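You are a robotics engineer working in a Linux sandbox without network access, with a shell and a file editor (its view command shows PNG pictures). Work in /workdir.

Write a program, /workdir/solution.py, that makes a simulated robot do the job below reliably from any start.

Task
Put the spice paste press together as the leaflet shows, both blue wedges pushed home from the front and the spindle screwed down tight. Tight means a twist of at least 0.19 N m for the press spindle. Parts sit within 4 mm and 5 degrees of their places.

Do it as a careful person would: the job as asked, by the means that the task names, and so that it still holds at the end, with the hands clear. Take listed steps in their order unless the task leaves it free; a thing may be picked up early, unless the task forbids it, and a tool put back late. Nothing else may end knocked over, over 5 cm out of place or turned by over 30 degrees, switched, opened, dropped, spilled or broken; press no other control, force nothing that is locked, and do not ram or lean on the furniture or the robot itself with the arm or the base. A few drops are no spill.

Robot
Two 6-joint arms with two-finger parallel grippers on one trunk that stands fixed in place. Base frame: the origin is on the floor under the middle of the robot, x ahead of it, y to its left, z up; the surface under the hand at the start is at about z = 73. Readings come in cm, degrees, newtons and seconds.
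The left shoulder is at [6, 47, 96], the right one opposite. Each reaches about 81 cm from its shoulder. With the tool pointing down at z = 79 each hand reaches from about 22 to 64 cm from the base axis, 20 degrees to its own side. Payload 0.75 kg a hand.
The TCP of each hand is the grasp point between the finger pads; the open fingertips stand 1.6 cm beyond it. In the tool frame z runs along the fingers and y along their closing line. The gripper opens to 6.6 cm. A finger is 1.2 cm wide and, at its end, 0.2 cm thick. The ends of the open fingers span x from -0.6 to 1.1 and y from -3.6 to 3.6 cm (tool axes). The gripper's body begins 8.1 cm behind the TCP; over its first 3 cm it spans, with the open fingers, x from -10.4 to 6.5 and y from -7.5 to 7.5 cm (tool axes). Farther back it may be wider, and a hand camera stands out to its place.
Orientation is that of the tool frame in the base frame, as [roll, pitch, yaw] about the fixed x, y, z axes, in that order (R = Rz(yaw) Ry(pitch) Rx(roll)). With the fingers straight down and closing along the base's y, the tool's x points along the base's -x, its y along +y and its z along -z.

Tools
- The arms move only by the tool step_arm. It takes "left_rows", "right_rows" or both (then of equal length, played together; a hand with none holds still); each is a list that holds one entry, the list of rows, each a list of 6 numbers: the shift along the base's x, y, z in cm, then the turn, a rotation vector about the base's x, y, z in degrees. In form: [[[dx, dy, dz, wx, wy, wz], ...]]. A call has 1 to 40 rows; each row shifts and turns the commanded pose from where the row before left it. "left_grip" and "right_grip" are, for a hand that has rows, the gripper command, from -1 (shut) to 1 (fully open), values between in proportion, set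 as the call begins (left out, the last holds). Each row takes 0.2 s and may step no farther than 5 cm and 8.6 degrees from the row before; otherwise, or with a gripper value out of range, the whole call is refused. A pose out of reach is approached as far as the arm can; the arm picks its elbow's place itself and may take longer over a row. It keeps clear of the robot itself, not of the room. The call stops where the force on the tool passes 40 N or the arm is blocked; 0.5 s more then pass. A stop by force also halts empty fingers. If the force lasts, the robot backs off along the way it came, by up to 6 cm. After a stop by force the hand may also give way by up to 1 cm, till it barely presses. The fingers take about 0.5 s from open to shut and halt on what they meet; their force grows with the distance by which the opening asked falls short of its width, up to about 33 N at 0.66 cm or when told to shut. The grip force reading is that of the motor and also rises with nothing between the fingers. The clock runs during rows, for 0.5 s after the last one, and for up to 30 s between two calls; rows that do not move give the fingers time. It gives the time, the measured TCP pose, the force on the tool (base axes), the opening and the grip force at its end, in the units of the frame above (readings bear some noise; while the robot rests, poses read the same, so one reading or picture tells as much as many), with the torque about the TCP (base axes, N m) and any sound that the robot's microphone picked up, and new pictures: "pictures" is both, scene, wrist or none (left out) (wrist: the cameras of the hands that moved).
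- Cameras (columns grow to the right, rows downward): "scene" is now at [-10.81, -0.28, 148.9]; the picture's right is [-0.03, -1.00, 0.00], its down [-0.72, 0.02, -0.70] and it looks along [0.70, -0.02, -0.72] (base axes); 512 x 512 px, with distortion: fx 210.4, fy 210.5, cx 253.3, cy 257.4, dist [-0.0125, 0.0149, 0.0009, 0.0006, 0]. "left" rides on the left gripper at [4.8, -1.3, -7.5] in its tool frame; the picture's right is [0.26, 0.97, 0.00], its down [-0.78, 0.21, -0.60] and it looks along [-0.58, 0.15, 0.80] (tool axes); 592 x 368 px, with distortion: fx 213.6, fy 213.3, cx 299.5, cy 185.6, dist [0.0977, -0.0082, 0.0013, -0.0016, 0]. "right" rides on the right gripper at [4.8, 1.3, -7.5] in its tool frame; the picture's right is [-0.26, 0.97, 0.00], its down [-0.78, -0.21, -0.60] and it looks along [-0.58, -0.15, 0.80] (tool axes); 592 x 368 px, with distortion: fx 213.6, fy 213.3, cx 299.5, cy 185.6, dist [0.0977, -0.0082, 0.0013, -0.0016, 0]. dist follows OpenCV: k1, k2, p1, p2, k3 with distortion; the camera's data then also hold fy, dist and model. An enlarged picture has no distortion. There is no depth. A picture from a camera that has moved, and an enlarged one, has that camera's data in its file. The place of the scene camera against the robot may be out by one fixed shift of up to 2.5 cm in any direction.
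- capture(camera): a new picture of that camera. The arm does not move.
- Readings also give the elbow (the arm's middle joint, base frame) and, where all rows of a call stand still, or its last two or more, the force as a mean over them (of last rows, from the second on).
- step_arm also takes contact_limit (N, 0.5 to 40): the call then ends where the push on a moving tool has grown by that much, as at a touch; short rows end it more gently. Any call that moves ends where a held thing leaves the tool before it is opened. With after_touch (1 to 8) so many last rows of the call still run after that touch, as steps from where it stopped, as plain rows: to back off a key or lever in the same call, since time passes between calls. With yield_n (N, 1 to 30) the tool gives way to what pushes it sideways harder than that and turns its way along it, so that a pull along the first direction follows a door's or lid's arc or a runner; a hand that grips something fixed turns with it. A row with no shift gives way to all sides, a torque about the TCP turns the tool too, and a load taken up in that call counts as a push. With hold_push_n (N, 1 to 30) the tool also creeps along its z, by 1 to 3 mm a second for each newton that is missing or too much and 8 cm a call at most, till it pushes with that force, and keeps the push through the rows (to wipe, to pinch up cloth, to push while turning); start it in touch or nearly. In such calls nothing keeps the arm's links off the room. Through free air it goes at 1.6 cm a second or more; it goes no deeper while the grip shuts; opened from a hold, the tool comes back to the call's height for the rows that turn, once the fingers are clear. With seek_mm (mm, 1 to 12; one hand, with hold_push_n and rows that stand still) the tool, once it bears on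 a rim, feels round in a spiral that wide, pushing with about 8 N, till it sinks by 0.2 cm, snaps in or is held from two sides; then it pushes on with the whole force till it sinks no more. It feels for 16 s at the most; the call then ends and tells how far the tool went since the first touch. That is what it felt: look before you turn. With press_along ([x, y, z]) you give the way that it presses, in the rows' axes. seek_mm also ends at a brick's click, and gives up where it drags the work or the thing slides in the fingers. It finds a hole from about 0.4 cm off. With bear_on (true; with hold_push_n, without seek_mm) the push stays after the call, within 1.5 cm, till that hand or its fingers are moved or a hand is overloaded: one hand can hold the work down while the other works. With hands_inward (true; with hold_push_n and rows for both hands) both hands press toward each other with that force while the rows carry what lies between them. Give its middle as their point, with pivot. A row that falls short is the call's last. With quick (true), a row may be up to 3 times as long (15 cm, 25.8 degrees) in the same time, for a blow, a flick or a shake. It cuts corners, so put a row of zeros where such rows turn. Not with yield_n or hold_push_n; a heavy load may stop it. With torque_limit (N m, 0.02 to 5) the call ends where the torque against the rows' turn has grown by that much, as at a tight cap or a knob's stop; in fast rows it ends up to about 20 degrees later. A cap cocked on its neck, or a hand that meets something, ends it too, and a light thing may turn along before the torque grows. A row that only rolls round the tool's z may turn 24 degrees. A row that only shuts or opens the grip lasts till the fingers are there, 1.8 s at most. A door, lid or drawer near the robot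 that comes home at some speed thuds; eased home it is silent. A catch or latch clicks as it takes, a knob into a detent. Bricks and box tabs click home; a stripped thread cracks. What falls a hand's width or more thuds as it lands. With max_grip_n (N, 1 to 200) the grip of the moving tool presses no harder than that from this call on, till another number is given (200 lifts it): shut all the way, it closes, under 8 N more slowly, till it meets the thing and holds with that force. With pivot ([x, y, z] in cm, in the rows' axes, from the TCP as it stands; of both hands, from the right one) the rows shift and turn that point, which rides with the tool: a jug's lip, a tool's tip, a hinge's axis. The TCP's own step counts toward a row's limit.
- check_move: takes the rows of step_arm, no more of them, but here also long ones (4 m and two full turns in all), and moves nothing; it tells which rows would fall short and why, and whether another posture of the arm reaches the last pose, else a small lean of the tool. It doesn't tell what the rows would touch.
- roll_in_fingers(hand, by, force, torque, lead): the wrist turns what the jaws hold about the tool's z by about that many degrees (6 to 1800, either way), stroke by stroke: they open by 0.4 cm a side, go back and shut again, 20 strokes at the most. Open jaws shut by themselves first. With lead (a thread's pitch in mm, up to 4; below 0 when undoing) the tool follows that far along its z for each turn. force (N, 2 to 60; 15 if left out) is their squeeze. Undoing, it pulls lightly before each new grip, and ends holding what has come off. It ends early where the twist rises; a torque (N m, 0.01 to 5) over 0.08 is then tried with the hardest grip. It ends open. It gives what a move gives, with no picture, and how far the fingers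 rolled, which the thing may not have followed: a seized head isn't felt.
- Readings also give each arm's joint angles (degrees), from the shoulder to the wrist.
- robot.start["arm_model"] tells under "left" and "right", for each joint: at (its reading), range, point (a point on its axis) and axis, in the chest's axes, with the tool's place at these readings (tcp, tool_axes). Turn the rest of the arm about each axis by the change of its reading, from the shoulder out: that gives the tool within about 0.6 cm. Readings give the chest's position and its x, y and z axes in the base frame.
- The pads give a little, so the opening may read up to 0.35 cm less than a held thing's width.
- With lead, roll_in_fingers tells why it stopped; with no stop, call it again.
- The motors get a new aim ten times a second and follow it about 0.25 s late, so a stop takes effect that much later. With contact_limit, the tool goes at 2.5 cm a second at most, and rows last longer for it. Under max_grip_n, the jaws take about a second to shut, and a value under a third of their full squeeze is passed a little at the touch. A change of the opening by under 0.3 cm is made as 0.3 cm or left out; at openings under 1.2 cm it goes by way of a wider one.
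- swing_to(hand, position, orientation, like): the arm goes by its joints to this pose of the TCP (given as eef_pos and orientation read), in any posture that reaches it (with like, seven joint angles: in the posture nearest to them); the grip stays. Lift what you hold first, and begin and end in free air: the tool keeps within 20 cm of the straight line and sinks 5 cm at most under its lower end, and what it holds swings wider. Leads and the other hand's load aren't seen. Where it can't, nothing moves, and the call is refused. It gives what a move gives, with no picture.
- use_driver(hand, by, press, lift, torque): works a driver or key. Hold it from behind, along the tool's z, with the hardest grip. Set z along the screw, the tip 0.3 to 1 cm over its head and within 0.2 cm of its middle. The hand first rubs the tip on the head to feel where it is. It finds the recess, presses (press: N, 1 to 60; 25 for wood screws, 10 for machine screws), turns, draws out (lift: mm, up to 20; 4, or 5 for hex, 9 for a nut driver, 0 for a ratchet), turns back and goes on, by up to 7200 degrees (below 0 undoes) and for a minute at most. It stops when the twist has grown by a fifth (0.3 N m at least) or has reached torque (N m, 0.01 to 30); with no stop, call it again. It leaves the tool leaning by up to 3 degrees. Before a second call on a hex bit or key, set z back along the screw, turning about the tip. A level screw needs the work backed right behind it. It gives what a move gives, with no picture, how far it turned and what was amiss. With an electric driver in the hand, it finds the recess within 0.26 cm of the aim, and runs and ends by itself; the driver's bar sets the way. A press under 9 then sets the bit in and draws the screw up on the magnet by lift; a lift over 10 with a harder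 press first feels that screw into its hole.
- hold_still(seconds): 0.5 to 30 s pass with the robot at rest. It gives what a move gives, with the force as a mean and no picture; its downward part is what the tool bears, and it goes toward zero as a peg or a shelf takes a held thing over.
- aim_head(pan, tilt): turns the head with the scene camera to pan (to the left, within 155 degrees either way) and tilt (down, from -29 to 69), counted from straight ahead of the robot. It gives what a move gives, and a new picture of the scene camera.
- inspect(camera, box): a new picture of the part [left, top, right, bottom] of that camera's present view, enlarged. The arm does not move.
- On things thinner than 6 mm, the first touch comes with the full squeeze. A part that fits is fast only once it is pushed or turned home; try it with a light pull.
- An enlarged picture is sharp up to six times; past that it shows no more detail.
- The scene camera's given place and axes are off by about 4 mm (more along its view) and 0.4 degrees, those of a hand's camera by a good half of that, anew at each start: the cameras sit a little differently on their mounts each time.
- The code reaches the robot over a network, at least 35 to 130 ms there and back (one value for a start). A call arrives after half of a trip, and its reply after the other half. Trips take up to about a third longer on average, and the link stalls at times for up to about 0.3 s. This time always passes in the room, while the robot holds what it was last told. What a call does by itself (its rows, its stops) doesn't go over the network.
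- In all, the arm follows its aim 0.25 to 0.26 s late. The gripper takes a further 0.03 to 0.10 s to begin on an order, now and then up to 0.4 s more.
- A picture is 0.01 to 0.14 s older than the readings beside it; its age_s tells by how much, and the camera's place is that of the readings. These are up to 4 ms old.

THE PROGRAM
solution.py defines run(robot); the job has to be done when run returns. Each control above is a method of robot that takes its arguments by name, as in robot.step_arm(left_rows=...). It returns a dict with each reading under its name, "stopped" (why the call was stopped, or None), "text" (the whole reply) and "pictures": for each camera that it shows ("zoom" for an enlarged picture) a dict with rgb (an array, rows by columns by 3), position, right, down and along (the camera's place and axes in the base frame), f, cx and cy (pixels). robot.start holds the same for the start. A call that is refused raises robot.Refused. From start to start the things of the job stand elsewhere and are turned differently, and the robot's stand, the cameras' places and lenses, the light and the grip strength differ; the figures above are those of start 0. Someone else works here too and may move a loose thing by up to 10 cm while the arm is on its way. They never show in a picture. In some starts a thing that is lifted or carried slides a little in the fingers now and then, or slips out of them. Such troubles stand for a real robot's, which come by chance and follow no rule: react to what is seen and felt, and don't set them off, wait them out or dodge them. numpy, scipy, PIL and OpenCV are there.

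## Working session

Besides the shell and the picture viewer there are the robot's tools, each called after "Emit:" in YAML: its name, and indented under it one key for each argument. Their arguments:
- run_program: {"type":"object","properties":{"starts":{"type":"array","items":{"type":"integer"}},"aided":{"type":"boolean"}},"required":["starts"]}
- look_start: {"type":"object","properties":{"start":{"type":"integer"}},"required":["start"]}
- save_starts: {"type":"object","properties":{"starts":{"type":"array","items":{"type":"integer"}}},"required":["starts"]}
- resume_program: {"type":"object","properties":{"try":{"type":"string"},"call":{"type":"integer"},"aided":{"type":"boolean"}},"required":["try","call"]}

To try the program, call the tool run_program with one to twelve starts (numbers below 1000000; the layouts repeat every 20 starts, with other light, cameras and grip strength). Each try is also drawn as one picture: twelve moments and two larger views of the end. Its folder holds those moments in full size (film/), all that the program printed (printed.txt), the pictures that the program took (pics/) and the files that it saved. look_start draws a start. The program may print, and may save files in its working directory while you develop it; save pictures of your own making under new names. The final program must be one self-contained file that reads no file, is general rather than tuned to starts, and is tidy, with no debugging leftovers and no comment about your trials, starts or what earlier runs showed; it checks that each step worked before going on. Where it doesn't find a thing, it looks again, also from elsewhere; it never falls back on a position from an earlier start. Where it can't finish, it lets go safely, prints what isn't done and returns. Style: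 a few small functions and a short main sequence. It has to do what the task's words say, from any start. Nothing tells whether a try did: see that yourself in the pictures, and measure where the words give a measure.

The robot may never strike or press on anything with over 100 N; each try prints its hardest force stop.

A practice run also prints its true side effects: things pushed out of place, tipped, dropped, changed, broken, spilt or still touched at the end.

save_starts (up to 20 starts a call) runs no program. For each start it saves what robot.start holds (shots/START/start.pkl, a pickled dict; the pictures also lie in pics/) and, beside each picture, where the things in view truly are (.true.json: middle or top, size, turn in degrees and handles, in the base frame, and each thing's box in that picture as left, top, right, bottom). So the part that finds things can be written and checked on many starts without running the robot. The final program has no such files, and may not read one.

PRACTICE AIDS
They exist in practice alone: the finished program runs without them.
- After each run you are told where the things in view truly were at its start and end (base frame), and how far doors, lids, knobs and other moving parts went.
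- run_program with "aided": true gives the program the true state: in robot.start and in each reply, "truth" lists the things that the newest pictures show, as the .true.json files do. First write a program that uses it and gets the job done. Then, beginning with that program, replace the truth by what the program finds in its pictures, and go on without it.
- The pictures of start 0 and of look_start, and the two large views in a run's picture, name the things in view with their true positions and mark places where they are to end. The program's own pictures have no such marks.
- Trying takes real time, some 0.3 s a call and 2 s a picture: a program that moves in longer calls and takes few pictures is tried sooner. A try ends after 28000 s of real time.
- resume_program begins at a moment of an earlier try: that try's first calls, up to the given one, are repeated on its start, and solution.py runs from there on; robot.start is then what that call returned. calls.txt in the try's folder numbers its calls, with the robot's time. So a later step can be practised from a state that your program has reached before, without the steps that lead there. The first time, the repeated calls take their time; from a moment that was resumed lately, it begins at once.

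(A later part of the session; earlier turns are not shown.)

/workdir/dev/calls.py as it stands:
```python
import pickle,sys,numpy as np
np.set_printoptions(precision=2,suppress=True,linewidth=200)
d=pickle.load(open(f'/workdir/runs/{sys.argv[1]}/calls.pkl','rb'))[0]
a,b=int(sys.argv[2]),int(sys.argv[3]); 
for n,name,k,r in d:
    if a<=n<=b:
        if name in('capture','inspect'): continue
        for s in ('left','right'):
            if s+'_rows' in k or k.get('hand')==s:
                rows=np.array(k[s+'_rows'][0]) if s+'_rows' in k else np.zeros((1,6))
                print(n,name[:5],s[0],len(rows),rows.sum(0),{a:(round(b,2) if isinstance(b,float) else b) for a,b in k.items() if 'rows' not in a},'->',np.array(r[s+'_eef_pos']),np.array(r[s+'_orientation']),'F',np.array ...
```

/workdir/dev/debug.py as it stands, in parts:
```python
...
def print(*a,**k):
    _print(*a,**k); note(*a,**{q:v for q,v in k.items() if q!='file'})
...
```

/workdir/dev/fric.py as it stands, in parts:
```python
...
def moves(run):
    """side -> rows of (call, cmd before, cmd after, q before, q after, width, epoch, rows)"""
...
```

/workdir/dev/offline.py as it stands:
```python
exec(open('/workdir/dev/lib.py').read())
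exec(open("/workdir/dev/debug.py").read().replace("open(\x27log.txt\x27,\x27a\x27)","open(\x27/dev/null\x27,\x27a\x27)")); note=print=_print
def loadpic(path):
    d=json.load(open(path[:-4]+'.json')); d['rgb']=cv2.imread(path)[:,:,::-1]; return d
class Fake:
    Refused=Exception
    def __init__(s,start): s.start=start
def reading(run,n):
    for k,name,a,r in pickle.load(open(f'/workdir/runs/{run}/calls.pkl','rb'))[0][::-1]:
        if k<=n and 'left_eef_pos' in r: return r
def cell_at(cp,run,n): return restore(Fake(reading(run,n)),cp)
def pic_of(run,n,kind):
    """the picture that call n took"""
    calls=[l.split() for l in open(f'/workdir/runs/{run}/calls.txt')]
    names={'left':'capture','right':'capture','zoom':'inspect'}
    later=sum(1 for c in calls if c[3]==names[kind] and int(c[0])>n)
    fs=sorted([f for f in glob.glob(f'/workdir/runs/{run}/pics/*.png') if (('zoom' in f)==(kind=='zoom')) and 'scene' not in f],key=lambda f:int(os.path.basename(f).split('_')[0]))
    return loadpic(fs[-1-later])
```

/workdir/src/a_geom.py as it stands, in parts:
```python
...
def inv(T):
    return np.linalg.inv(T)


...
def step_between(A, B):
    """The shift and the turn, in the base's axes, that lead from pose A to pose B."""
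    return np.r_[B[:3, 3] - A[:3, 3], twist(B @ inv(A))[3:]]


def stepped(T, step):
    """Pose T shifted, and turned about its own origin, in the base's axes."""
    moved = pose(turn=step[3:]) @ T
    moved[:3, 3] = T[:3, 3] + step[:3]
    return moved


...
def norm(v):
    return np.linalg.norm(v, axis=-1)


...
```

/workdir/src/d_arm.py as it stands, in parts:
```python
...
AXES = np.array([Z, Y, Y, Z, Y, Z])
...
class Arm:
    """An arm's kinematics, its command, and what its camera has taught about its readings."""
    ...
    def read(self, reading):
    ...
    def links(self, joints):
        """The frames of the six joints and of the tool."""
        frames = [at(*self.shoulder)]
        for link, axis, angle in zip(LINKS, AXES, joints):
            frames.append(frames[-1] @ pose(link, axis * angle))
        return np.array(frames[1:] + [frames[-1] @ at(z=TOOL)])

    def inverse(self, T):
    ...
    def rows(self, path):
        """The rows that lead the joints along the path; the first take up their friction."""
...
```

```bash
cd /workdir; cat runs/031_start0/log.txt | cut -c1-100 | head -100; python3 dev/calls.py 031_start0 1 9 | cut -c1-220
```

```text
zero
[[-0.23  0.64 -1.26  1.44  0.4  -0.06]
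 [-0.22  0.59 -1.21  1.34  0.4  -0.06]
 [-0.21  0.57 -1.17  1.34  0.4  -0.06]
 [-0.22  0.54 -1.15  1.24  0.4  -0.06]
 [-0.21  0.51 -1.12  1.24  0.3  -0.06]
 [-0.2   0.49 -1.07  1.14  0.3  -0.06]
 [-0.19  0.46 -1.03  1.14  0.3  -0.06]
 [-0.19  0.46 -0.99  1.04  0.2  -0.05]
 [-0.18  0.45 -0.96  1.04  0.2  -0.15]
 [-0.19  0.42 -0.93  0.94  0.2  -0.15]
 [-0.18  0.4  -0.91  0.94  0.2  -0.15]
 [-0.17  0.39 -0.88  0.94  0.2  -0.15]
 [-0.15  0.38 -0.88  0.84  0.1  -0.15]
 [-0.15  0.37 -0.86  0.84  0.1  -0.15]]
zero mean [-0.19  0.47 -1.03  1.11  0.26 -0.1 ] sd [0.02 0.08 0.13 0.19 0.11 0.05] dsd [0.01 0.01 0.
tiny
[[-0.14  0.36 -0.84  0.84  0.1  -0.15]
 [-0.14  0.35 -0.83  0.84  0.1  -0.15]
 [-0.14  0.33 -0.81  0.74  0.1  -0.15]
 [-0.14  0.32 -0.79  0.74  0.1  -0.15]
 [-0.13  0.31 -0.78  0.74  0.1  -0.15]
 [-0.13  0.31 -0.77  0.74  0.1  -0.15]
 [-0.12  0.3  -0.74  0.74  0.1  -0.15]
 [-0.12  0.3  -0.73  0.74  0.1  -0.15]
 [-0.12  0.29 -0.72  0.74  0.1  -0.15]
 [-0.12  0.29 -0.71  0.64 -0.   -0.15]
 [-0.12  0.28 -0.7   0.64 -0.   -0.15]
 [-0.12  0.28 -0.69  0.64 -0.   -0.15]
 [-0.14  0.3  -0.68  0.64 -0.   -0.15]
 [-0.14  0.3  -0.67  0.64 -0.   -0.15]]
tiny mean [-0.13  0.31 -0.75  0.72  0.06 -0.15] sd [0.01 0.02 0.05 0.07 0.05 0.  ] dsd [0.   0.01 0.
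small
[[-0.14  0.29 -0.66  0.64 -0.   -0.15]
 [-0.14  0.29 -0.66  0.64 -0.   -0.05]
 [-0.14  0.29 -0.65  0.64 -0.   -0.05]
 [-0.14  0.29 -0.64  0.64 -0.   -0.05]
 [-0.14  0.3  -0.64  0.64 -0.   -0.05]
 [-0.14  0.3  -0.64  0.64 -0.   -0.05]
 [-0.14  0.3  -0.63  0.64 -0.   -0.05]
 [-0.14  0.3  -0.63  0.64 -0.   -0.05]
 [-0.13  0.3  -0.62  0.54 -0.   -0.05]
 [-0.13  0.3  -0.61  0.54 -0.   -0.05]
 [-0.13  0.3  -0.61  0.54 -0.   -0.05]
 [-0.13  0.3  -0.6   0.54 -0.   -0.05]
 [-0.13  0.3  -0.6   0.54 -0.   -0.05]
 [-0.13  0.3  -0.59  0.54 -0.   -0.05]]
small mean [-0.14  0.3  -0.63  0.6  -0.   -0.06] sd [0.   0.   0.02 0.05 0.   0.03] dsd [0.   0.   0
runup
[[ 0.05  0.26 -0.36  0.45 -0.2   0.45]
 [ 0.07  0.24 -0.26  0.45 -0.1   0.45]
 [-0.02  0.25 -0.45  0.34 -0.1   0.35]
 [ 0.1   0.19 -0.18  0.25 -0.2   0.35]
 [ 0.06  0.28 -0.21  0.34  0.1   0.35]
 [-0.02  0.27 -0.37  0.44 -0.1   0.25]
 [ 0.11  0.28 -0.32  0.34 -0.1   0.35]
 [-0.    0.29 -0.35  0.44 -0.    0.35]
 [-0.01  0.17 -0.15  0.45 -0.2   0.35]
 [-0.05  0.26 -0.44  0.34 -0.    0.35]
 [ 0.05  0.24 -0.26  0.34 -0.1   0.35]
 [ 0.01  0.18 -0.21  0.25 -0.1   0.35]
 [-0.03  0.15 -0.16  0.25 -0.1   0.35]
 [ 0.04  0.13 -0.11  0.05 -0.1   0.45]]
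runup mean [ 0.02  0.23 -0.28  0.34 -0.1   0.36] sd [0.05 0.05 0.11 0.11 0.08 0.05] dsd [0.06 0.04 0
runup+zero
[[ 0.01  0.34 -0.43  0.44 -0.    0.45]
 [ 0.08  0.25 -0.22  0.25 -0.2   0.25]
 [ 0.05  0.1   0.02  0.05 -0.1   0.35]
 [ 0.06  0.3  -0.39  0.34 -0.1   0.35]
 [-0.07  0.1  -0.14  0.14 -0.1   0.25]
 [-0.12  0.28 -0.46  0.34 -0.    0.35]
 [ 0.01  0.17 -0.18  0.15 -0.2   0.35]
 [ 0.05  0.21 -0.28  0.15 -0.1   0.35]
 [ 0.11  0.2  -0.09  0.15 -0.2   0.25]
 [ 0.04  0.32 -0.29  0.34 -0.    0.35]
 [ 0.2   0.28 -0.14  0.15 -0.1   0.45]
 [ 0.01  0.27 -0.28  0.34 -0.1   0.35]
 [-0.1   0.27 -0.4   0.34 -0.1   0.35]
 [-0.    0.1  -0.01  0.05 -0.2   0.25]]
runup+zero mean [ 0.02  0.23 -0.24  0.23 -0.11  0.33] sd [0.08 0.08 0.15 0.12 0.07 0.06] dsd [0.07 0
taper
[[ 0.11  0.36 -0.29  0.34 -0.1   0.35]
 [ 0.02  0.22 -0.02  0.34 -0.1   0.25]
 [ 0.03  0.22 -0.2   0.15 -0.1   0.35]
 [-0.03  0.26 -0.15  0.34  0.1   0.35]
 [-0.07  0.21 -0.07  0.44 -0.1   0.35]
 [-0.02  0.23 -0.07  0.45 -0.1   0.45]
 [ 0.08  0.2   0.04  0.25 -0.1   0.35]
 [-0.01  0.29 -0.24  0.24 -0.    0.45]
 [-0.02  0.26 -0.14  0.34 -0.    0.45]
 [ 0.02  0.2  -0.01  0.25 -0.1   0.45]
 [ 0.06  0.16  0.13  0.25 -0.2   0.45]
 [ 0.04  0.14  0.15  0.15 -0.1   0.45]
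 [-0.01  0.27 -0.12  0.34  0.1   0.55]
 [ 0.04  0.27 -0.1   0.24 -0.    0.35]]
taper mean [ 0.02  0.23 -0.08  0.29 -0.06  0.4 ] sd [0.05 0.05 0.12 0.09 0.08 0.07] dsd [0.04 0.05 0
Traceback (most recent call last):
  File "solution.py", line 1410, in run
    try: main(robot,spy)
         ~~~~^^^^^^^^^^^
1 step_ l 11 [-14.47  26.83   4.12  -0.57  -0.94   0.08] {} -> [ 23.94  44.1  104.9 ] [-179.4    0.7 -179.9] F [ 6.5 -1.5  4.4] w 6.6 
2 step_ r 11 [ -8.8  -30.43  -0.49   0.47  -1.48  -0.08] {} -> [ 23.72 -44.14 104.49] [179.3   0.7 179.9] F [5.4 1.5 3.7] w 6.6 
3 step_ l 28 [  9.95 -41.82 -17.92   1.24   0.44  -0.22] {} -> [33.24  2.82 86.46] [178.8  -0.2 179.7] F [-7.9 12.2  0.7] w 6.6 
4 step_ l 4 [ 0.59 -0.    2.96 -2.21 -0.31  0.32] {} -> [33.73  2.78 87.22] [ 179.    -0.3 -179.7] F [-2.1  3.4 -5.8] w 6.6 
5 step_ l 3 [ 0.18 -0.18  0.56 -0.7  -0.23 -0.22] {} -> [33.87  2.75 87.48] [179.4  -0.3 179.8] F [-1.3  0.8 -5.5] w 6.6 
6 step_ l 3 [-0.15 -0.14 -0.74  0.59  0.44  0.38] {} -> [33.92  2.66 87.7 ] [ 179.7   -0.4 -179.8] F [-2.6  4.9 -3.3] w 6.6 
7 step_ l 2 [0 0 0 0 0 0] {} -> [33.93  2.63 87.74] [ 179.7   -0.3 -179.8] F [-1.8  3.2 -3.6] w 6.6 
8 step_ l 2 [0 0 0 0 0 0] {} -> [33.94  2.58 87.79] [ 179.8   -0.3 -179.8] F [-2.4  3.1 -2.2] w 6.6 
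9 step_ l 2 [0 0 0 0 0 0] {} -> [33.95  2.56 87.83] [ 179.8   -0.3 -179.8] F [-0.9  3.6 -3.1] w 6.6 
```

```bash
cd /workdir; cat > dev/pecks.py <<'E'
import re,sys,glob
want=sys.argv[2]
for f in sorted(glob.glob(f'/workdir/runs/{sys.argv[1]}_*/log.txt')):
    part=None; last=None; n=0
    for l in open(f):
        if l.startswith('== picked'): part=l[10:].split(':')[0]
        if not part or not part.startswith(want): continue
        if l.startswith('  align'): last=l.strip()
        elif l.startswith('  push'):
            n+=1
            if n>int(sys.argv[3]): continue
            if last: print(f.split('/')[-2][4:],'|',last[last.index('['):],'|',l.strip()[:l.index(']')])
            else: print(' '*48,l.strip()[:l.index(']')])
            last=None
E
python3 dev/pecks.py 028 long 3;echo; python3 dev/pecks.py 028 short 3; echo; python3 dev/pecks.py 028 press 9
```

```text
start1 | [ 0.01 -0.03  0.19 -0.08 -0.07  0.16] | push 2.50: out 2.20 off 0.11 [-0.07  0.08  2.19 -0.04  0.08 -0.02] 
                                                 push -0.50: out 0.06 off 0.03 [ 0.02 -0.02  0.05  0.11 -0.34  0.03] 
start2 | [ 0.28  0.09  0.24 -0.03 -0.36  0.18] | push 2.50: out 2.22 off 0.10 [-0.07  0.08  2.18  0.25  0.14 -0.03] 
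                                                 push -0.50: out 0.09 off 0.10 [-0.05  0.09  0.08 -0.03  0.04 -0.08] 
start3 | [-0.19  0.1  -0.39 -0.34  0.45 -0.24] | push 2.50: out 1.85 off 0.12 [ 0.06  0.08  1.84  0.   -0.1   0.27] 
                                                 push -0.50: out 0.09 off 0.07 [ 0.04 -0.05  0.04  0.41 -0.05 -0.06] 
start4 | [-0.18 -0.03 -0.37 -0.02  0.08  0.  ] | push 2.50: out 2.82 off 0.12 [ 0.08  0.08  2.8  -0.14 -0.09 -0.13] 
                                                 push -0.50: out 0.06 off 0.09 [ 0.04 -0.07  0.05  0.05 -0.37 -0.13] 
start5 | [ 0.03  0.04 -0.12 -0.15  0.31  0.09] | push 2.50: out 2.62 off 0.04 [-0.   -0.01  2.6  -0.19 -0.68 -0.29] 
                                                 push -0.50: out 0.06 off 0.06 [ 0.03  0.    0.06 -0.02 -0.38 -0.3 ] 
start6 | [ 0.02 -0.01 -0.06 -0.22 -0.08 -0.29] | push 2.50: out 2.27 off 0.12 [-0.07  0.09  2.22  0.44  0.26 -0.12] 
                                                 push -0.50: out 0.08 off 0.10 [-0.05  0.08  0.06  0.11 -0.24 -0.02] 

start1 | [ 0.07  0.02  0.03  0.07 -0.24 -0.13] | push 2.50: out 1.76 off 0.07 [ 0.    0.06  1.75  0.23  0.14 -0.12] 
                                                 push -0.50: out 0.06 off 0.10 [ 0.07 -0.04  0.02  0.52 -0.43 -0.35] 
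start2 | [-0.06  0.01 -0.1  -0.01  0.42 -0.14] | push 2.50: out 2.77 off 0.07 [-0.03  0.04  2.76 -0.23  0.04  0.39] 
                                                 push -0.50: out 1.60 off 0.11 [ 0.1  -0.05  1.58 -1.13  0.24 -0.11] 
                                                 push -0.80: out 1.52 off 0.13 [ 0.11 -0.06  1.48 -0.36 -0.36 -0.14] 
start3 | [ 0.13  0.03  0.18  0.09 -0.23 -0.07] | push 2.50: out 1.97 off 0.08 [ 0.05  0.05  1.93 -0.27  0.46 -0.05] 
                                                 push -0.50: out -0.19 off 0.17 [ 0.11 -0.09 -0.28 -0.29 -1.06 -0.53] 
start4 | [ 0.03  0.03 -0.03  0.04 -0.27 -0.28] | push 2.50: out 2.35 off 0.09 [-0.08  0.04  2.31  0.09  0.45 -0.04] 
                                                 push -0.50: out 0.05 off 0.04 [-0.02 -0.03  0.02  0.65 -0.36  0.01] 
start5 | [-0.13  0.01 -0.19  0.14  0.26  0.03] | push 2.50: out 2.10 off 0.07 [ 0.03  0.05  2.09  0.64 -0.15 -0.06] 
                                                 push -0.50: out 0.03 off 0.10 [ 0.09 -0.01  0.    0.1  -0.28 -0.27] 
start6 | [-0.05 -0.01  0.15  0.05  0.15  0.33] | push 2.50: out 3.36 off 0.43 [-0.37  0.07  2.61  0.19  9.07 -0.74] 
start6 | [-0.05 -0.01  0.23  0.07  0.75 -0.26] | push 2.50: out 2.85 off 0.11 [-0.1  -0.02  2.84 -0.2   0.14 -0.42] 
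                                                 push -0.50: out 3.43 off 0.79 [-0.62 -0.16  2.27  0.29 14.12 -0.34] 

start1 | [ 0.01 -0.05 -0.12 -0.13 -0.32  0.01] | push 2.30: out 2.03 off 0.12 [-0.04 -0.1   1.81  1.07  0.42  0.09] 
                                                 push -0.50: out 0.18 off 0.04 [-0.03 -0.    0.12  0.29 -0.09  0.05] 
start2 | [-0.05 -0.09 -0.2  -0.23  0.25 -0.1 ] | push 2.30: out 3.13 off 0.20 [-0.01 -0.12  2.37 -4.04 -0.07  0.49] 
start2 | [-0.02  0.    0.17  0.1   0.16 -0.08] | push 2.30: out 2.95 off 0.12 [-0.02 -0.1   2.53 -2.17 -0.34  0.15] 
start2 | [ 0.12 -0.1  -0.21  0.22 -0.22  0.18] | push 2.30: out 3.39 off 0.14 [0.1  0.03 3.28 0.44 0.79 0.18] 
start2 | [ 0.01  0.03  0.01 -0.03 -0.18  0.16] | push 2.30: out 3.06 off 0.16 [ 0.1   0.09  2.69  1.98 -0.09 -0.14] 
start2 | [-0.01  0.02  0.11  0.06 -0.19  0.2 ] | push 2.30: out 1.92 off 0.25 [-0.19 -0.12  1.85 -0.25  0.54  0.14] 
                                                 push -0.50: out 0.12 off 0.13 [ 0.01  0.09  0.12  0.02 -0.01  0.38] 
start3 | [-0.37  0.02  0.12 -0.26  0.22  0.39] | push 2.30: out 1.99 off 0.16 [ 0.07 -0.09  1.89  0.32 -0.84 -0.29] 
                                                 push -0.50: out 0.15 off 0.13 [ 0.09  0.07  0.12 -0.11 -0.28 -0.07] 
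start4 | [ 0.18  0.22  0.49  1.05 -0.31  0.25] | push 2.30: out 3.49 off 0.14 [ 0.09  0.01  3.35  0.7  -0.21  0.24] 
start4 | [-0.7  -0.79 -0.25  0.87 -0.06  0.52] | push 2.30: out 3.42 off 1.17 [-0.69 -0.84  3.28  0.77 -0.08  0.48] 
start5 | [ 0.05  0.05  0.4  -0.16  0.03  0.05] | push 2.30: out 3.44 off 0.18 [ 0.13  0.11  3.33  0.49 -0.49  0.03] 
start5 | [0.03 0.16 0.62 1.55 0.33 0.04] | push 2.30: out 1.88 off 0.33 [-0.22 -0.12  1.74 -0.71 -0.17  0.38] 
                                                 push -0.50: out 0.36 off 0.22 [-0.14  0.04  0.25  0.59 -0.07  0.36] 
```

```bash
cd /workdir; cat > /tmp/f3.py <<'E'
__name__='x'
exec(open('/workdir/dev/fric.py').read())
for run in ('028_start6','028_start2','028_start3'):
  d={n:r for n,name,k,r in pickle.load(open(f'/workdir/runs/{run}/calls.pkl','rb'))[0]}
  for s,M in moves(run).items():
    arm=Arm(s,start); rows=[]
    for r in M:
        c1,q1=r[7:13],r[19:25]; R=d[int(r[0])]
        fr=arm.links(q1); axes=np.einsum('nij,nj->ni',fr[:6,:3,:3],AXES)
        F,tq=np.array(R[s+'_force']),np.array(R[s+'_wrist_torque'])
        tau=np.cross(axes,fr[6,:3,3]-fr[:6,:3,3])@F/100+axes@tq
        rows.append(np.r_[c1-q1,tau,r[26]])
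    A=np.array(rows)
    if len(A)<60: continue
    k=A[1:,12]==A[:-1,12]; D=np.diff(A,axis=0)[k]
    txt=f'{run} {s[0]} {len(D)} '
    for j in range(6):
        x,y=np.radians(D[:,j]),-D[:,6+j]
        txt+=f'| kp {x@y/(x@x):.0f}..{y@y/(x@y):.0f} tau sd {y.std()/1.41:.2f} '
    print(txt)
E
python3 /tmp/f3.py
```

```text
028_start6 l 357 | kp 64..1342 tau sd 0.83 | kp 81..184 tau sd 1.55 | kp 220..365 tau sd 1.87 | kp 12..648 tau sd 0.41 | kp 7..6834 tau sd 1.23 | kp 1..61 tau sd 0.04 
028_start2 l 551 | kp 55..498 tau sd 0.62 | kp 33..441 tau sd 1.56 | kp 81..926 tau sd 2.42 | kp 11..172 tau sd 0.21 | kp 17..4429 tau sd 1.75 | kp 2..30 tau sd 0.04 
028_start2 r 404 | kp 32..325 tau sd 0.42 | kp 48..412 tau sd 2.05 | kp 35..1296 tau sd 2.83 | kp -0..-2003 tau sd 0.19 | kp 9..3593 tau sd 1.84 | kp -0..-121 tau sd 0.04 
028_start3 l 569 | kp 47..822 tau sd 0.75 | kp 9..1885 tau sd 1.68 | kp 100..572 tau sd 2.66 | kp 13..149 tau sd 0.25 | kp 4..22610 tau sd 2.03 | kp 3..19 tau sd 0.04 
028_start3 r 350 | kp 44..717 tau sd 0.51 | kp 36..525 tau sd 1.89 | kp 151..736 tau sd 2.81 | kp 6..220 tau sd 0.19 | kp 25..3325 tau sd 1.97 | kp 2..36 tau sd 0.04 
```

```bash
cd /workdir; cat > /tmp/f3.py <<'E'
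__name__='x'
exec(open('/workdir/dev/fric.py').read())
import matplotlib; matplotlib.use('Agg'); import matplotlib.pyplot as plt
fig,ax=plt.subplots(2,3,figsize=(13,7)); ax=ax.ravel()
for run in ('028_start6','028_start5'):
  d={n:r for n,name,k,r in pickle.load(open(f'/workdir/runs/{run}/calls.pkl','rb'))[0]}
  for s,M in moves(run).items():
    arm=Arm(s,start); rows=[]
    for r in M:
        c1,q1=r[7:13],r[19:25]; R=d[int(r[0])]
        fr=arm.links(q1); axes=np.einsum('nij,nj->ni',fr[:6,:3,:3],AXES)
        F,tq=np.array(R[s+'_force']),np.array(R[s+'_wrist_torque'])
        tau=np.cross(axes,fr[6,:3,3]-fr[:6,:3,3])@F/100+axes@tq
        rows.append(np.r_[c1-q1,tau,r[26]])
    A=np.array(rows)
    if len(A)<60: continue
    for j in range(6): ax[j].plot(A[:,j],-A[:,6+j],'.',ms=3); ax[j].grid(True); ax[j].set_title(str(j+1))
plt.tight_layout(); plt.savefig('/tmp/a.png',dpi=75)
E
python3 /tmp/f3.py
```

```text
Traceback (most recent call last):
  File "/tmp/f3.py", line 3, in <module>
    import matplotlib; matplotlib.use('Agg'); import matplotlib.pyplot as plt
    ^^^^^^^^^^^^^^^^^
ModuleNotFoundError: No module named 'matplotlib'
```

```bash
cd /workdir; cat > dev/plot.py <<'E'
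import cv2, numpy as np
def scatter(sets,w=380,h=280,title=''):
    im=np.full((h,w,3),255,np.uint8); allp=np.vstack(sets); lo,hi=np.percentile(allp,0.3,axis=0),np.percentile(allp,99.7,axis=0); lo,hi=lo-0.05*(hi-lo),hi+0.05*(hi-lo)
    f=lambda p:(int((p[0]-lo[0])/(hi[0]-lo[0])*w),int(h-(p[1]-lo[1])/(hi[1]-lo[1])*h))
    for a in (0,1):
        st=10**np.floor(np.log10((hi[a]-lo[a])/3)); st*=5 if (hi[a]-lo[a])/st>20 else 2 if (hi[a]-lo[a])/st>10 else 1
        for v in np.arange(np.ceil(lo[a]/st)*st,hi[a],st):
            p,q=lo.copy(),hi.copy(); p[a]=q[a]=v; cv2.line(im,f(p),f(q),(220,220,220)); x,y=f(p); cv2.putText(im,f'{v:.3g}',(x+2,y-3),0,0.35,(0,0,0))
    for s,c in zip(sets,[(200,0,0),(0,0,220),(0,150,0),(0,130,230),(150,0,150),(90,90,90)]*9):
        for p in s: cv2.circle(im,f(p),1,c,-1)
    cv2.putText(im,title,(w//2-40,14),0,0.5,(0,0,0)); cv2.rectangle(im,(0,0),(w-1,h-1),(0,0,0)); return im
def grid(ims,n=3,path='/tmp/a.png'):
    while len(ims)%n: ims.append(ims[0]*0+255)
    cv2.imwrite(path,np.vstack([np.hstack(ims[i:i+n]) for i in range(0,len(ims),n)]))
E
cat > /tmp/f3.py <<'E'
__name__='x'
exec(open('/workdir/dev/fric.py').read()); exec(open('/workdir/dev/plot.py').read())
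S=[[] for j in range(6)]
for run in ('028_start6','028_start5'):
  d={n:r for n,name,k,r in pickle.load(open(f'/workdir/runs/{run}/calls.pkl','rb'))[0]}
  for s,M in moves(run).items():
    arm=Arm(s,start); rows=[]
    for r in M:
        c1,q1=r[7:13],r[19:25]; R=d[int(r[0])]
        fr=arm.links(q1); axes=np.einsum('nij,nj->ni',fr[:6,:3,:3],AXES)
        F,tq=np.array(R[s+'_force']),np.array(R[s+'_wrist_torque'])
        tau=np.cross(axes,fr[6,:3,3]-fr[:6,:3,3])@F/100+axes@tq
        rows.append(np.r_[c1-q1,tau,r[26]])
    A=np.array(rows)
    if len(A)<60: continue
    for j in range(6): S[j].append(np.c_[A[:,j],-A[:,6+j]])
grid([scatter(S[j],title=f'joint {j+1}') for j in range(6)])
E
python3 /tmp/f3.py
```

```text
(no output)
```

View /tmp/a.png

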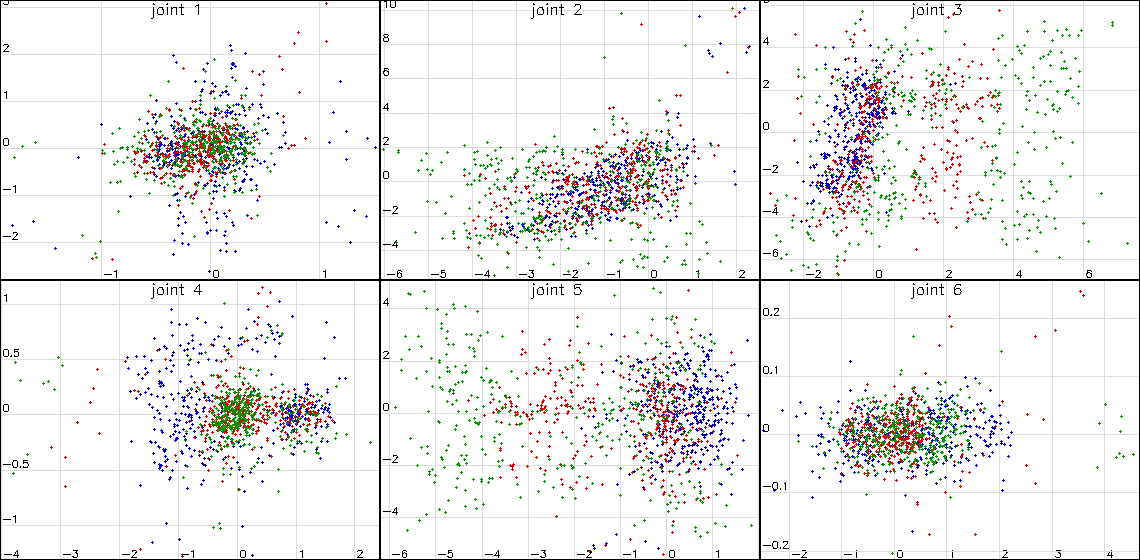

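```bash
cd /workdir; cat > /tmp/f3.py <<'E'
__name__='x'
exec(open('/workdir/dev/fric.py').read()); exec(open('/workdir/dev/plot.py').read())
ims=[]
for run in ('028_start5','028_start3'):
  for s,M in moves(run).items():
    arm=Arm(s,start)
    L=np.array([step_between(arm.links(r[19:25])[6],arm.links(r[7:13])[6]) for r in M]); n=np.arange(len(M))
    print(run,s,'epoch starts',np.flatnonzero(np.diff(M[:,26]))+1)
    ims.append(scatter([np.c_[n,np.clip(L[:,k],-3,3)] for k in range(3)],560,220,title=run[4:]+s+' xyz'))
    ims.append(scatter([np.c_[n,np.clip(L[:,k],-4,4)] for k in range(3,6)],560,220,title='turn'))
grid(ims,2)
E
python3 /tmp/f3.py
```

```text
028_start5 left epoch starts [ 10 136 325 331 337 343]
028_start5 right epoch starts [ 12 251 360]
028_start3 left epoch starts [561 567]
028_start3 right epoch starts []
```

View /tmp/a.png

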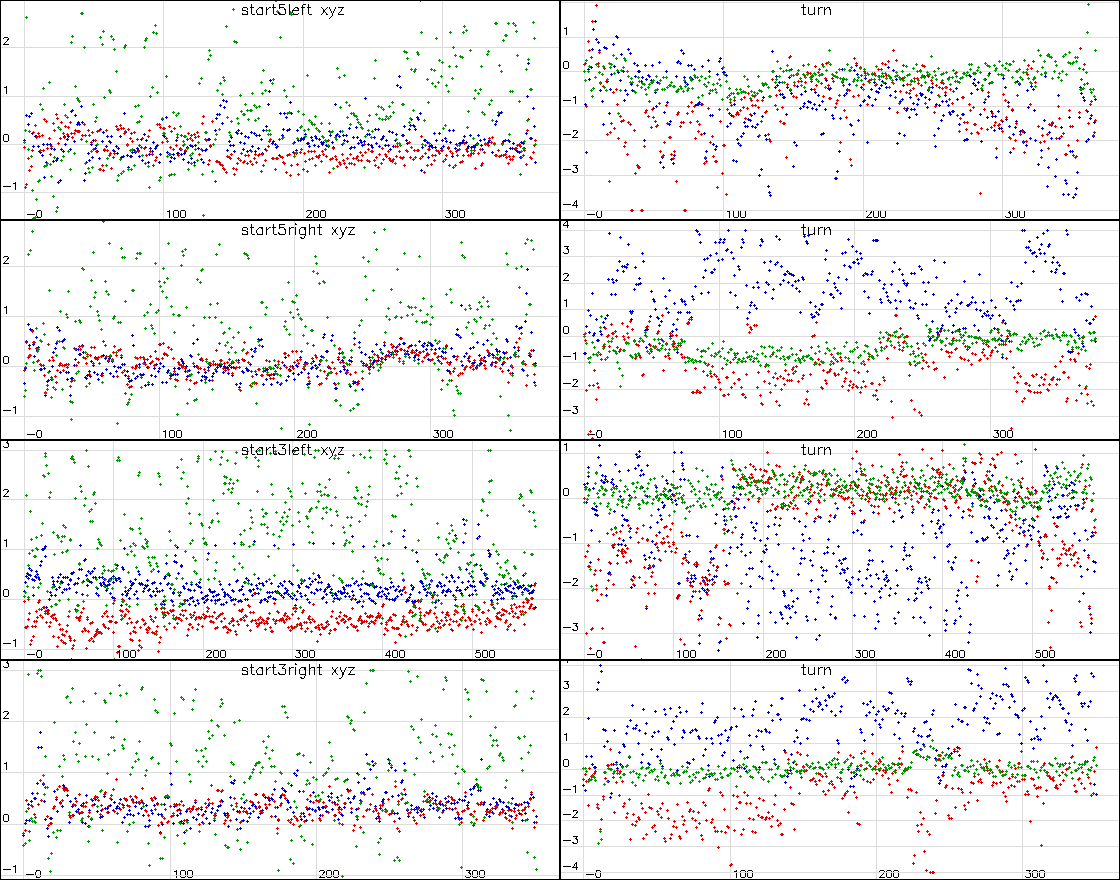

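```bash
cd /workdir; cat > dev/fit_lag.py <<'E'
__name__='x'
exec(open('/workdir/dev/fric.py').read())
from scipy.optimize import least_squares
def jac(arm,q):
    fr=arm.links(q); axes=np.einsum('nij,nj->ni',fr[:6,:3,:3],AXES)
    return np.c_[np.radians(np.cross(axes,fr[6,:3,3]-fr[:6,:3,3])),axes].T,fr,axes
def levers(fr,axes):
    """gravity torque about each joint of unit masses at: hand, mid forearm, mid upper arm"""
    pts=[fr[6,:3,3]-12*fr[6,:3,2],(fr[2,:3,3]+fr[3,:3,3])/2,(fr[1,:3,3]+fr[2,:3,3])/2]
    L=np.array([-np.cross(axes,p-fr[:6,:3,3])[:,2] for p in pts]); L[1,3:]=0; L[2,2:]=0
    return L
for run in sys.argv[1:]:
  d={n:(k,r) for n,name,k,r in pickle.load(open(f'/workdir/runs/{run}/calls.pkl','rb'))[0]}
  for s,M in moves(run).items():
    if len(M)<100: continue
    arm=Arm(s,start); X=[];Y=[]; eps=sorted(set(M[:,26])); info=[]
    for r in M:
        c1,q0,q1=r[7:13],r[13:19],r[19:25]; dq=q1-q0; k,R=d[int(r[0])]
        if r[27]<3 or norm(np.array(R[s+'_force']))>14 or q1[2]<35: continue
        J,fr,axes=jac(arm,q1); L=levers(fr,axes)
        y=step_between(fr[6],arm.links(c1)[6])
        sg=np.sign(dq)*(abs(dq)>np.array([.15,.3,.3,.15,.3,.15]))
        o=np.zeros((6,6*len(eps))); i=eps.index(r[26]); o[:,6*i:6*i+6]=np.eye(6)
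        big=float(r[27]>6)
        cols=np.c_[J*sg,J*np.clip(dq/(r[27]-1),-6,6),J[:,1:5]*L[0,1:5]/50,J[:,1:3]*L[1,1:3]/50,J[:,1:2]*L[2,1]/50,o]
        # weights: cartesian noise + joints whose friction state is unknown
        jn=np.where(sg==0,np.array([.1,.7,.2,.1,.1,.1]),np.array([.05,.2,.1,.08,.08,.05]))
        cov=np.diag([.08**2]*3+[.1**2]*3)+J@np.diag(jn**2)@J.T
        W=np.linalg.inv(np.linalg.cholesky(cov)); X.append(W@cols); Y.append(W@y); info.append((cols,y,abs(sg[1])))
    X,Y=np.vstack(X),np.concatenate(Y); w=np.ones(len(Y))
    for it in range(4):
        p=np.linalg.solve((X.T*w)@X+0.1*np.eye(X.shape[1]),(X.T*w)@Y); e=Y-X@p; w=1/(1+(e/2.5)**2)
    res=np.array([y-c@p for c,y,m in info if m])
    print(run[4:],s[0],len(info),'F',p[:6],'visc',p[6:12],'sag',p[12:19],'o',p[19:25]); print('      res',1.48*np.median(abs(res),0))
E
python3 dev/fit_lag.py 028_start{1,2,3,4,5,6}
```

```text
start1 l 248 F [0.15 1.32 0.21 0.14 0.13 0.09] visc [ 0.06 -0.08  0.07  0.01  0.08  0.07] sag [-3.2   1.1  21.83 32.09  0.1   1.57  2.58] o [ 0.86 -0.85 -0.48  0.03  0.02 -0.6 ]
      res [0.22 0.18 0.18 0.36 1.2  0.26]
start1 r 260 F [0.12 1.28 0.31 0.1  0.13 0.1 ] visc [ 0.04 -0.03  0.14  0.04  0.09  0.04] sag [ 1.04 -3.26  0.48  8.44 -0.31  4.75 -7.61] o [-0.03  0.08 -0.38 -0.61 -0.71 -0.62]
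      res [0.11 0.12 0.18 0.29 0.69 0.19]
start2 l 418 F [0.13 1.35 0.22 0.16 0.07 0.09] visc [-0.   -0.12  0.16 -0.14  0.14  0.03] sag [ 1.01 -4.57  2.47 15.89 -2.76  7.66 -0.87] o [ 0.07 -0.08 -0.03  0.49  0.62  0.21]
      res [0.12 0.12 0.19 0.41 1.09 0.22]
start2 r 283 F [0.13 1.38 0.35 0.13 0.22 0.08] visc [ 0.02 -0.15  0.04  0.04  0.04  0.02] sag [-2.44 -0.75  3.56  3.94  1.33  0.92 -0.42] o [-0.07 -0.03 -1.1  -0.74 -0.79 -0.66]
      res [0.16 0.12 0.16 0.35 0.5  0.33]
start3 l 423 F [0.13 1.24 0.24 0.13 0.08 0.12] visc [ 0.05 -0.01  0.07  0.06  0.07  0.02] sag [-3.84  2.35 10.4  -2.08  2.94 -3.99 -1.69] o [ 0.19 -0.27 -0.67  0.69  0.11  0.15]
      res [0.14 0.14 0.17 0.41 1.02 0.22]
start3 r 240 F [0.1  1.3  0.38 0.14 0.17 0.08] visc [-0.02 -0.1  -0.03 -0.02 -0.01  0.03] sag [ 0.55  1.27  5.34 -3.8  -4.66 -3.77  4.25] o [ 0.03 -0.06 -1.03  0.12  0.94 -0.04]
      res [0.16 0.14 0.21 0.86 0.35 0.24]
start4 l 104 F [0.1  1.31 0.34 0.13 0.16 0.15] visc [ 0.03 -0.05 -0.    0.01 -0.    0.07] sag [-3.54  0.28  5.96  9.44  0.79 -0.94  2.85] o [ 0.26 -0.03 -0.92  0.56  0.22 -0.15]
      res [0.1  0.11 0.15 0.93 0.43 0.19]
start4 r 186 F [0.16 1.19 0.34 0.11 0.08 0.15] visc [-0.04 -0.01  0.09 -0.03  0.07 -0.01] sag [ -2.6    4.35  10.33 -11.58   4.11 -10.97  -7.97] o [ 0.03  0.02 -0.88 -0.55  0.2   0.03]
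      res [0.13 0.11 0.17 1.03 1.07 0.31]
start5 l 291 F [0.12 1.25 0.3  0.12 0.16 0.09] visc [ 0.02  0.    0.03 -0.05  0.06  0.02] sag [-1.68  2.06 -0.39 -6.12  0.34 -4.97 -1.45] o [ 0.11 -0.29 -0.61  0.5   1.29  0.05]
      res [0.09 0.09 0.12 0.26 0.26 0.19]
start5 r 222 F [0.13 1.23 0.37 0.07 0.2  0.13] visc [ 0.02 -0.12  0.1   0.05  0.08 -0.03] sag [ 0.7  -3.18  1.49  4.78 -1.54  4.27 -3.18] o [-0.16 -0.06 -0.58 -0.51 -0.65 -0.67]
      res [0.1  0.09 0.19 0.27 1.02 0.28]
start6 l 335 F [0.12 1.27 0.33 0.11 0.12 0.08] visc [ 0.01 -0.04  0.12  0.1   0.21  0.03] sag [ 1.16  0.23  9.54  5.54 -4.05 -1.01 -0.39] o [ 0.02  0.07 -0.49  1.08  0.31 -0.01]
      res [0.08 0.11 0.2  0.3  0.49 0.21]
```

```bash
cd /workdir; cat > dev/fit_kf.py <<'E'
__name__='x'
exec(open('/workdir/dev/fric.py').read())
def jac(arm,q):
    fr=arm.links(q); axes=np.einsum('nij,nj->ni',fr[:6,:3,:3],AXES)
    return np.c_[np.radians(np.cross(axes,fr[6,:3,3]-fr[:6,:3,3])),axes].T
data=[]
for run in ('028_start1','028_start2','028_start3','028_start5','028_start6'):
  calls=pickle.load(open(f'/workdir/runs/{run}/calls.pkl','rb'))[0]; d={n:(k,r) for n,name,k,r in calls}
  for s,M in moves(run).items():
    if len(M)<100: continue
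    arm=Arm(s,start); seq=[]
    for r in M:
        k,R=d[int(r[0])]; rows=np.array(k[s+'_rows'][0]); c1,q0,q1=r[7:13],r[13:19],r[19:25]
        touch=len(rows)>=5 and norm(rows[-2,:3])<0.55 and rows[-2,:3]@(1,0,-1)>0.2
        seq.append((arm.links(c1)[6],q0,q1,jac(arm,q1),arm.links(q1)[6],r[26],touch or len(rows)<3,norm(step_between(arm.links(q0)[6],arm.links(q1)[6])[:3])))
    data.append((arm,seq))
def test(F,qo=0.02,qb=0.05,qm=0.03,qom=0.005,rc=0.08,rj=0.15,bshape=(0.3,1,1,0.7,1,0.5)):
    F=np.array(F); E=[]; bs=np.array(bshape)
    for arm,seq in data:
        x=np.zeros(12); P=np.diag([.5]*3+[.7]*3+list(bs))**2; ep=seq[0][5]
        for C,q0,q1,J,T1,e,skip,dist in seq:
            if e!=ep: ep=e; P[:6,:6]+=np.diag([.4]*3+[.7]*3)**2
            if skip: continue
            m=norm(q1-q0)
            P=P+np.diag(np.r_[np.full(6,qo**2+qom**2*m),bs**2*(qb**2+qm**2*m)])
            c=arm.inverse(stepped(C,-x[:6]))-x[6:]; f=np.clip(c-q0,-F,F); qp=c-f
            z=step_between(T1,arm.links(qp)[6])
            moving=(abs(c-q0)>F)
            R=np.diag([rc]*3+[0.1]*3)**2+J@np.diag((np.where(moving,rj,0.7)*F)**2)@J.T
            H=np.c_[np.eye(6),J]; K=P@H.T@np.linalg.inv(H@P@H.T+R)
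            x=x+K@z; P=P-K@H@P
            E.append(np.r_[z,dist])
    E=np.array(E); sm=E[:,6]<1; md=(E[:,6]>1)&(E[:,6]<6); q=lambda A:np.percentile(abs(A[:,:6]),68,axis=0)
    return f'small {q(E[sm])} mid {q(E[md])} long {q(E[E[:,6]>6])[:3]}'
F=[0.12,1.28,0.3,0.12,0.13,0.1]
print('base',test(F))
print('F lower',test([0.12,1.0,0.3,0.12,0.13,0.1]))
print('F old',test([0.2,1.2,0.45,0.3,0.3,0.22]))
for k,vs in dict(qo=(0.005,0.05),qb=(0.02,0.12),qm=(0.015,0.08),qom=(0.001,0.02),rc=(0.05,0.12),rj=(0.05,0.3)).items():
    for v in vs: print(k,v,test(F,**{k:v}))
E
python3 dev/fit_kf.py
```

```text
base small [0.07 0.08 0.16 0.19 0.17 0.16] mid [0.11 0.13 0.35 0.36 0.35 0.17] long [0.22 0.23 0.58]
F lower small [0.07 0.08 0.2  0.21 0.19 0.17] mid [0.11 0.12 0.41 0.38 0.35 0.18] long [0.22 0.22 0.46]
F old small [0.09 0.09 0.17 0.22 0.21 0.18] mid [0.14 0.15 0.37 0.39 0.33 0.22] long [0.23 0.23 0.47]
qo 0.005 small [0.07 0.08 0.16 0.19 0.17 0.16] mid [0.11 0.13 0.34 0.37 0.34 0.17] long [0.23 0.24 0.59]
qo 0.05 small [0.07 0.07 0.15 0.19 0.17 0.17] mid [0.11 0.13 0.37 0.37 0.35 0.18] long [0.2  0.2  0.57]
qb 0.02 small [0.07 0.07 0.16 0.19 0.17 0.16] mid [0.11 0.13 0.35 0.36 0.34 0.17] long [0.22 0.23 0.58]
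qb 0.12 small [0.07 0.08 0.16 0.2  0.18 0.17] mid [0.11 0.13 0.34 0.36 0.33 0.18] long [0.22 0.24 0.58]
qm 0.015 small [0.07 0.08 0.16 0.19 0.17 0.16] mid [0.12 0.13 0.36 0.37 0.34 0.18] long [0.2  0.22 0.55]
qm 0.08 small [0.07 0.08 0.15 0.2  0.18 0.17] mid [0.12 0.14 0.36 0.37 0.34 0.19] long [0.27 0.26 0.58]
qom 0.001 small [0.07 0.08 0.16 0.19 0.17 0.17] mid [0.11 0.14 0.35 0.37 0.36 0.18] long [0.23 0.23 0.56]
qom 0.02 small [0.07 0.08 0.15 0.19 0.17 0.17] mid [0.11 0.12 0.36 0.36 0.34 0.18] long [0.2  0.2  0.55]
rc 0.05 small [0.07 0.08 0.16 0.19 0.17 0.17] mid [0.11 0.13 0.35 0.36 0.35 0.18] long [0.22 0.22 0.57]
rc 0.12 small [0.07 0.08 0.16 0.19 0.18 0.16] mid [0.12 0.13 0.35 0.36 0.34 0.18] long [0.23 0.24 0.59]
rj 0.05 small [0.07 0.08 0.16 0.19 0.17 0.16] mid [0.12 0.13 0.34 0.37 0.34 0.18] long [0.22 0.23 0.59]
rj 0.3 small [0.07 0.08 0.16 0.19 0.17 0.17] mid [0.11 0.13 0.37 0.38 0.35 0.17] long [0.21 0.23 0.6 ]
```

```bash
cd /workdir; cat > /tmp/k2.py <<'E'
src=open('/workdir/dev/fit_kf.py').read()
src=src[:src.index('F=[0.12,1.28')].replace("E.append(np.r_[z,dist])","E.append(np.r_[z,dist,qp-q0,qp-q1,q1,f])").replace("E=np.array(E);","E=np.array(E); global EE; EE=E;")
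exec(src); exec(open('/workdir/dev/plot.py').read())
print(test([0.12,1.28,0.3,0.12,0.13,0.1]))
E=EE; E=E[E[:,6]<8]
grid([scatter([np.c_[np.clip(E[:,8],-4,4),E[:,2]]],title='z err / shoulder way'),scatter([np.c_[np.clip(E[:,9],-6,6),E[:,2]]],title='z err / elbow way'),
 scatter([np.c_[E[:,20],E[:,2]*np.sign(E[:,8])][abs(E[:,8])>0.2]],title='signed z err / shoulder'),scatter([np.c_[E[:,21],E[:,2]*np.sign(E[:,8])][abs(E[:,8])>0.2]],title='signed z err / elbow'),
 scatter([np.c_[E[:,26],E[:,2]]],title='z err / f shoulder'),scatter([np.c_[E[:,6],E[:,2]]],title='z err / dist')])
E
python3 /tmp/k2.py
```

```text
small [0.07 0.08 0.16 0.19 0.17 0.16] mid [0.11 0.13 0.35 0.36 0.35 0.17] long [0.22 0.23 0.58]
```

View /tmp/a.png

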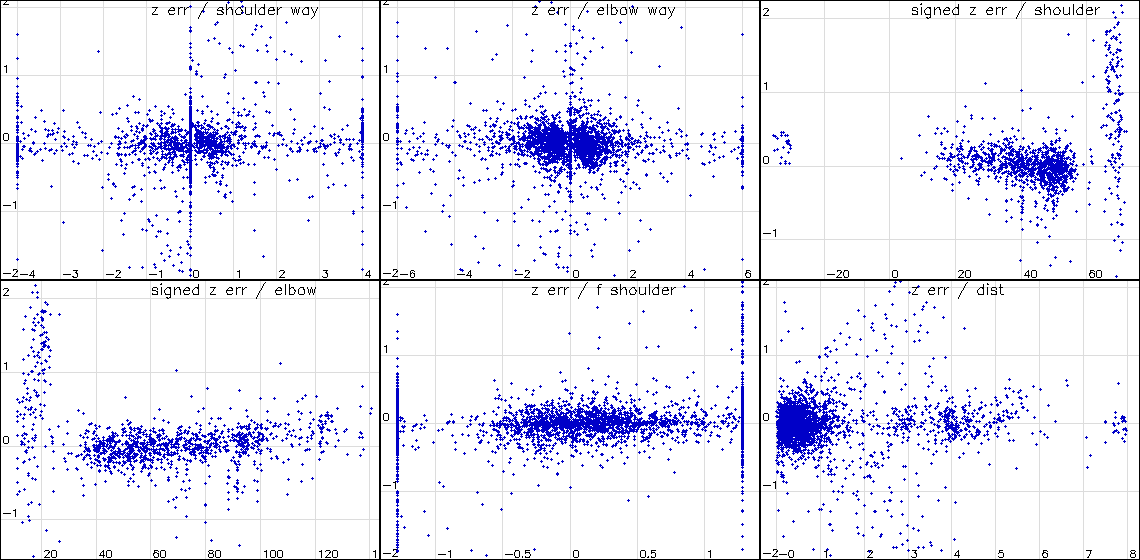

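```bash
cd /workdir
cat > /tmp/r.py <<'E'
import pickle,sys,numpy as np
for run in sys.argv[1:]:
    d=pickle.load(open(f'/workdir/runs/{run}/calls.pkl','rb'))[0]
    for i,(n,name,k,r) in enumerate(d):
        if name=='roll_in_fingers':
            s=k['hand']; p=next(x[3] for x in d[:i][::-1] if s+'_eef_pos' in x[3])
            print(run,n,'t',round(r['time']-p['time']),p[s+'_joint angles'],p[s+'_eef_pos'],p[s+'_width'],'->',r[s+'_joint angles'],r[s+'_eef_pos'],r[s+'_width'],r[s+'_wrist_torque'])
            print('    ',[l for l in r['text'].split('\n') if not l.startswith(('left_','right_','chest','head','time'))],[q for q in r if not q.startswith(('left_','right_','chest','head','time'))])
E
python3 /tmp/r.py 028_start5 028_start2 028_start3 | cut -c1-420
```

```text
028_start5 1039 t 84 [58.5, 36.1, 0.0, 66.0, -1.5, 75.3, 69.0] [34.01, 2.32, 90.49] 6.6 -> [58.5, 37.1, 0.0, 68.5, -2.3, 70.9, -152.4] [34.36, 2.25, 88.32] 6.6 [-0.25, -0.09, 0.03]
     ['fingers rolled: 295.0', 'strokes: 5'] ['stopped', 'text', 'fingers rolled', 'strokes']
028_start5 1046 t 71 [58.2, 36.9, 0.0, 67.5, -1.7, 73.8, 69.0] [34.14, 2.73, 88.99] 6.6 -> [58.5, 37.9, 0.0, 67.5, -2.9, 72.2, -148.9] [34.44, 2.42, 88.13] 6.6 [0.1, 0.12, 0.03]
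     ['fingers rolled: 302.0', 'strokes: 5'] ['stopped', 'text', 'fingers rolled', 'strokes']
028_start5 1053 t 78 [58.2, 36.6, 0.0, 67.2, -1.6, 73.6, 69.2] [34.24, 2.48, 89.4] 6.6 -> [58.2, 38.7, 0.0, 67.1, -2.4, 71.9, -165.6] [34.65, 2.3, 87.59] 6.6 [-0.08, 0.11, -0.01]
     ['fingers rolled: 462.0', 'strokes: 7'] ['stopped', 'text', 'fingers rolled', 'strokes']
028_start5 1060 t 64 [58.0, 36.5, 0.0, 67.2, -1.6, 73.5, 69.0] [34.41, 2.53, 89.53] 6.6 -> [58.8, 37.5, 0.0, 67.9, -3.4, 71.7, -129.6] [34.38, 2.31, 88.27] 6.6 [-0.13, -0.02, 0.05]
     ['fingers rolled: 229.0', 'strokes: 5'] ['stopped', 'text', 'fingers rolled', 'strokes']
028_start2 1448 t 32 [56.5, 39.8, 0.0, 60.5, 1.9, 81.5, 69.5] [34.54, 2.71, 89.94] 6.6 -> [56.5, 44.2, 0.0, 55.6, 1.4, 82.6, -175.2] [35.33, 1.78, 88.23] 4.19 [-0.43, -0.04, 0.09]
     ['stops so far: 1, the hardest at 43 N', 'fingers rolled: 223.0', 'strokes: 5', 'stopped: the arm has no room for the strokes'] ['stopped', 'text', 'stops so far', 'fingers rolled', 'strokes']
028_start3 1385 t 63 [56.8, 39.3, 0.0, 59.5, 0.2, 82.9, 69.9] [34.75, 2.9, 90.87] 6.6 -> [57.3, 39.9, 0.0, 60.6, -1.1, 81.5, -155.4] [34.75, 2.94, 89.76] 6.6 [-0.13, -0.01, 0.07]
     ['fingers rolled: 224.0', 'strokes: 5'] ['stopped', 'text', 'fingers rolled', 'strokes']
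028_start3 1392 t 52 [56.9, 40.0, 0.0, 60.6, -0.2, 81.6, 69.5] [34.78, 2.99, 89.71] 6.6 -> [58.5, 41.7, 0.0, 69.3, -4.2, 66.5, -176.2] [35.02, 2.29, 83.76] 6.6 [-0.19, -0.11, -0.04]
     ['stopped: the force on the tool changed by as much as was asked; the commanded pose is now the measured one', 'fingers rolled: 222.0', 'strokes: 4'] ['stopped', 'text', 'fingers rolled', 'strokes']
```

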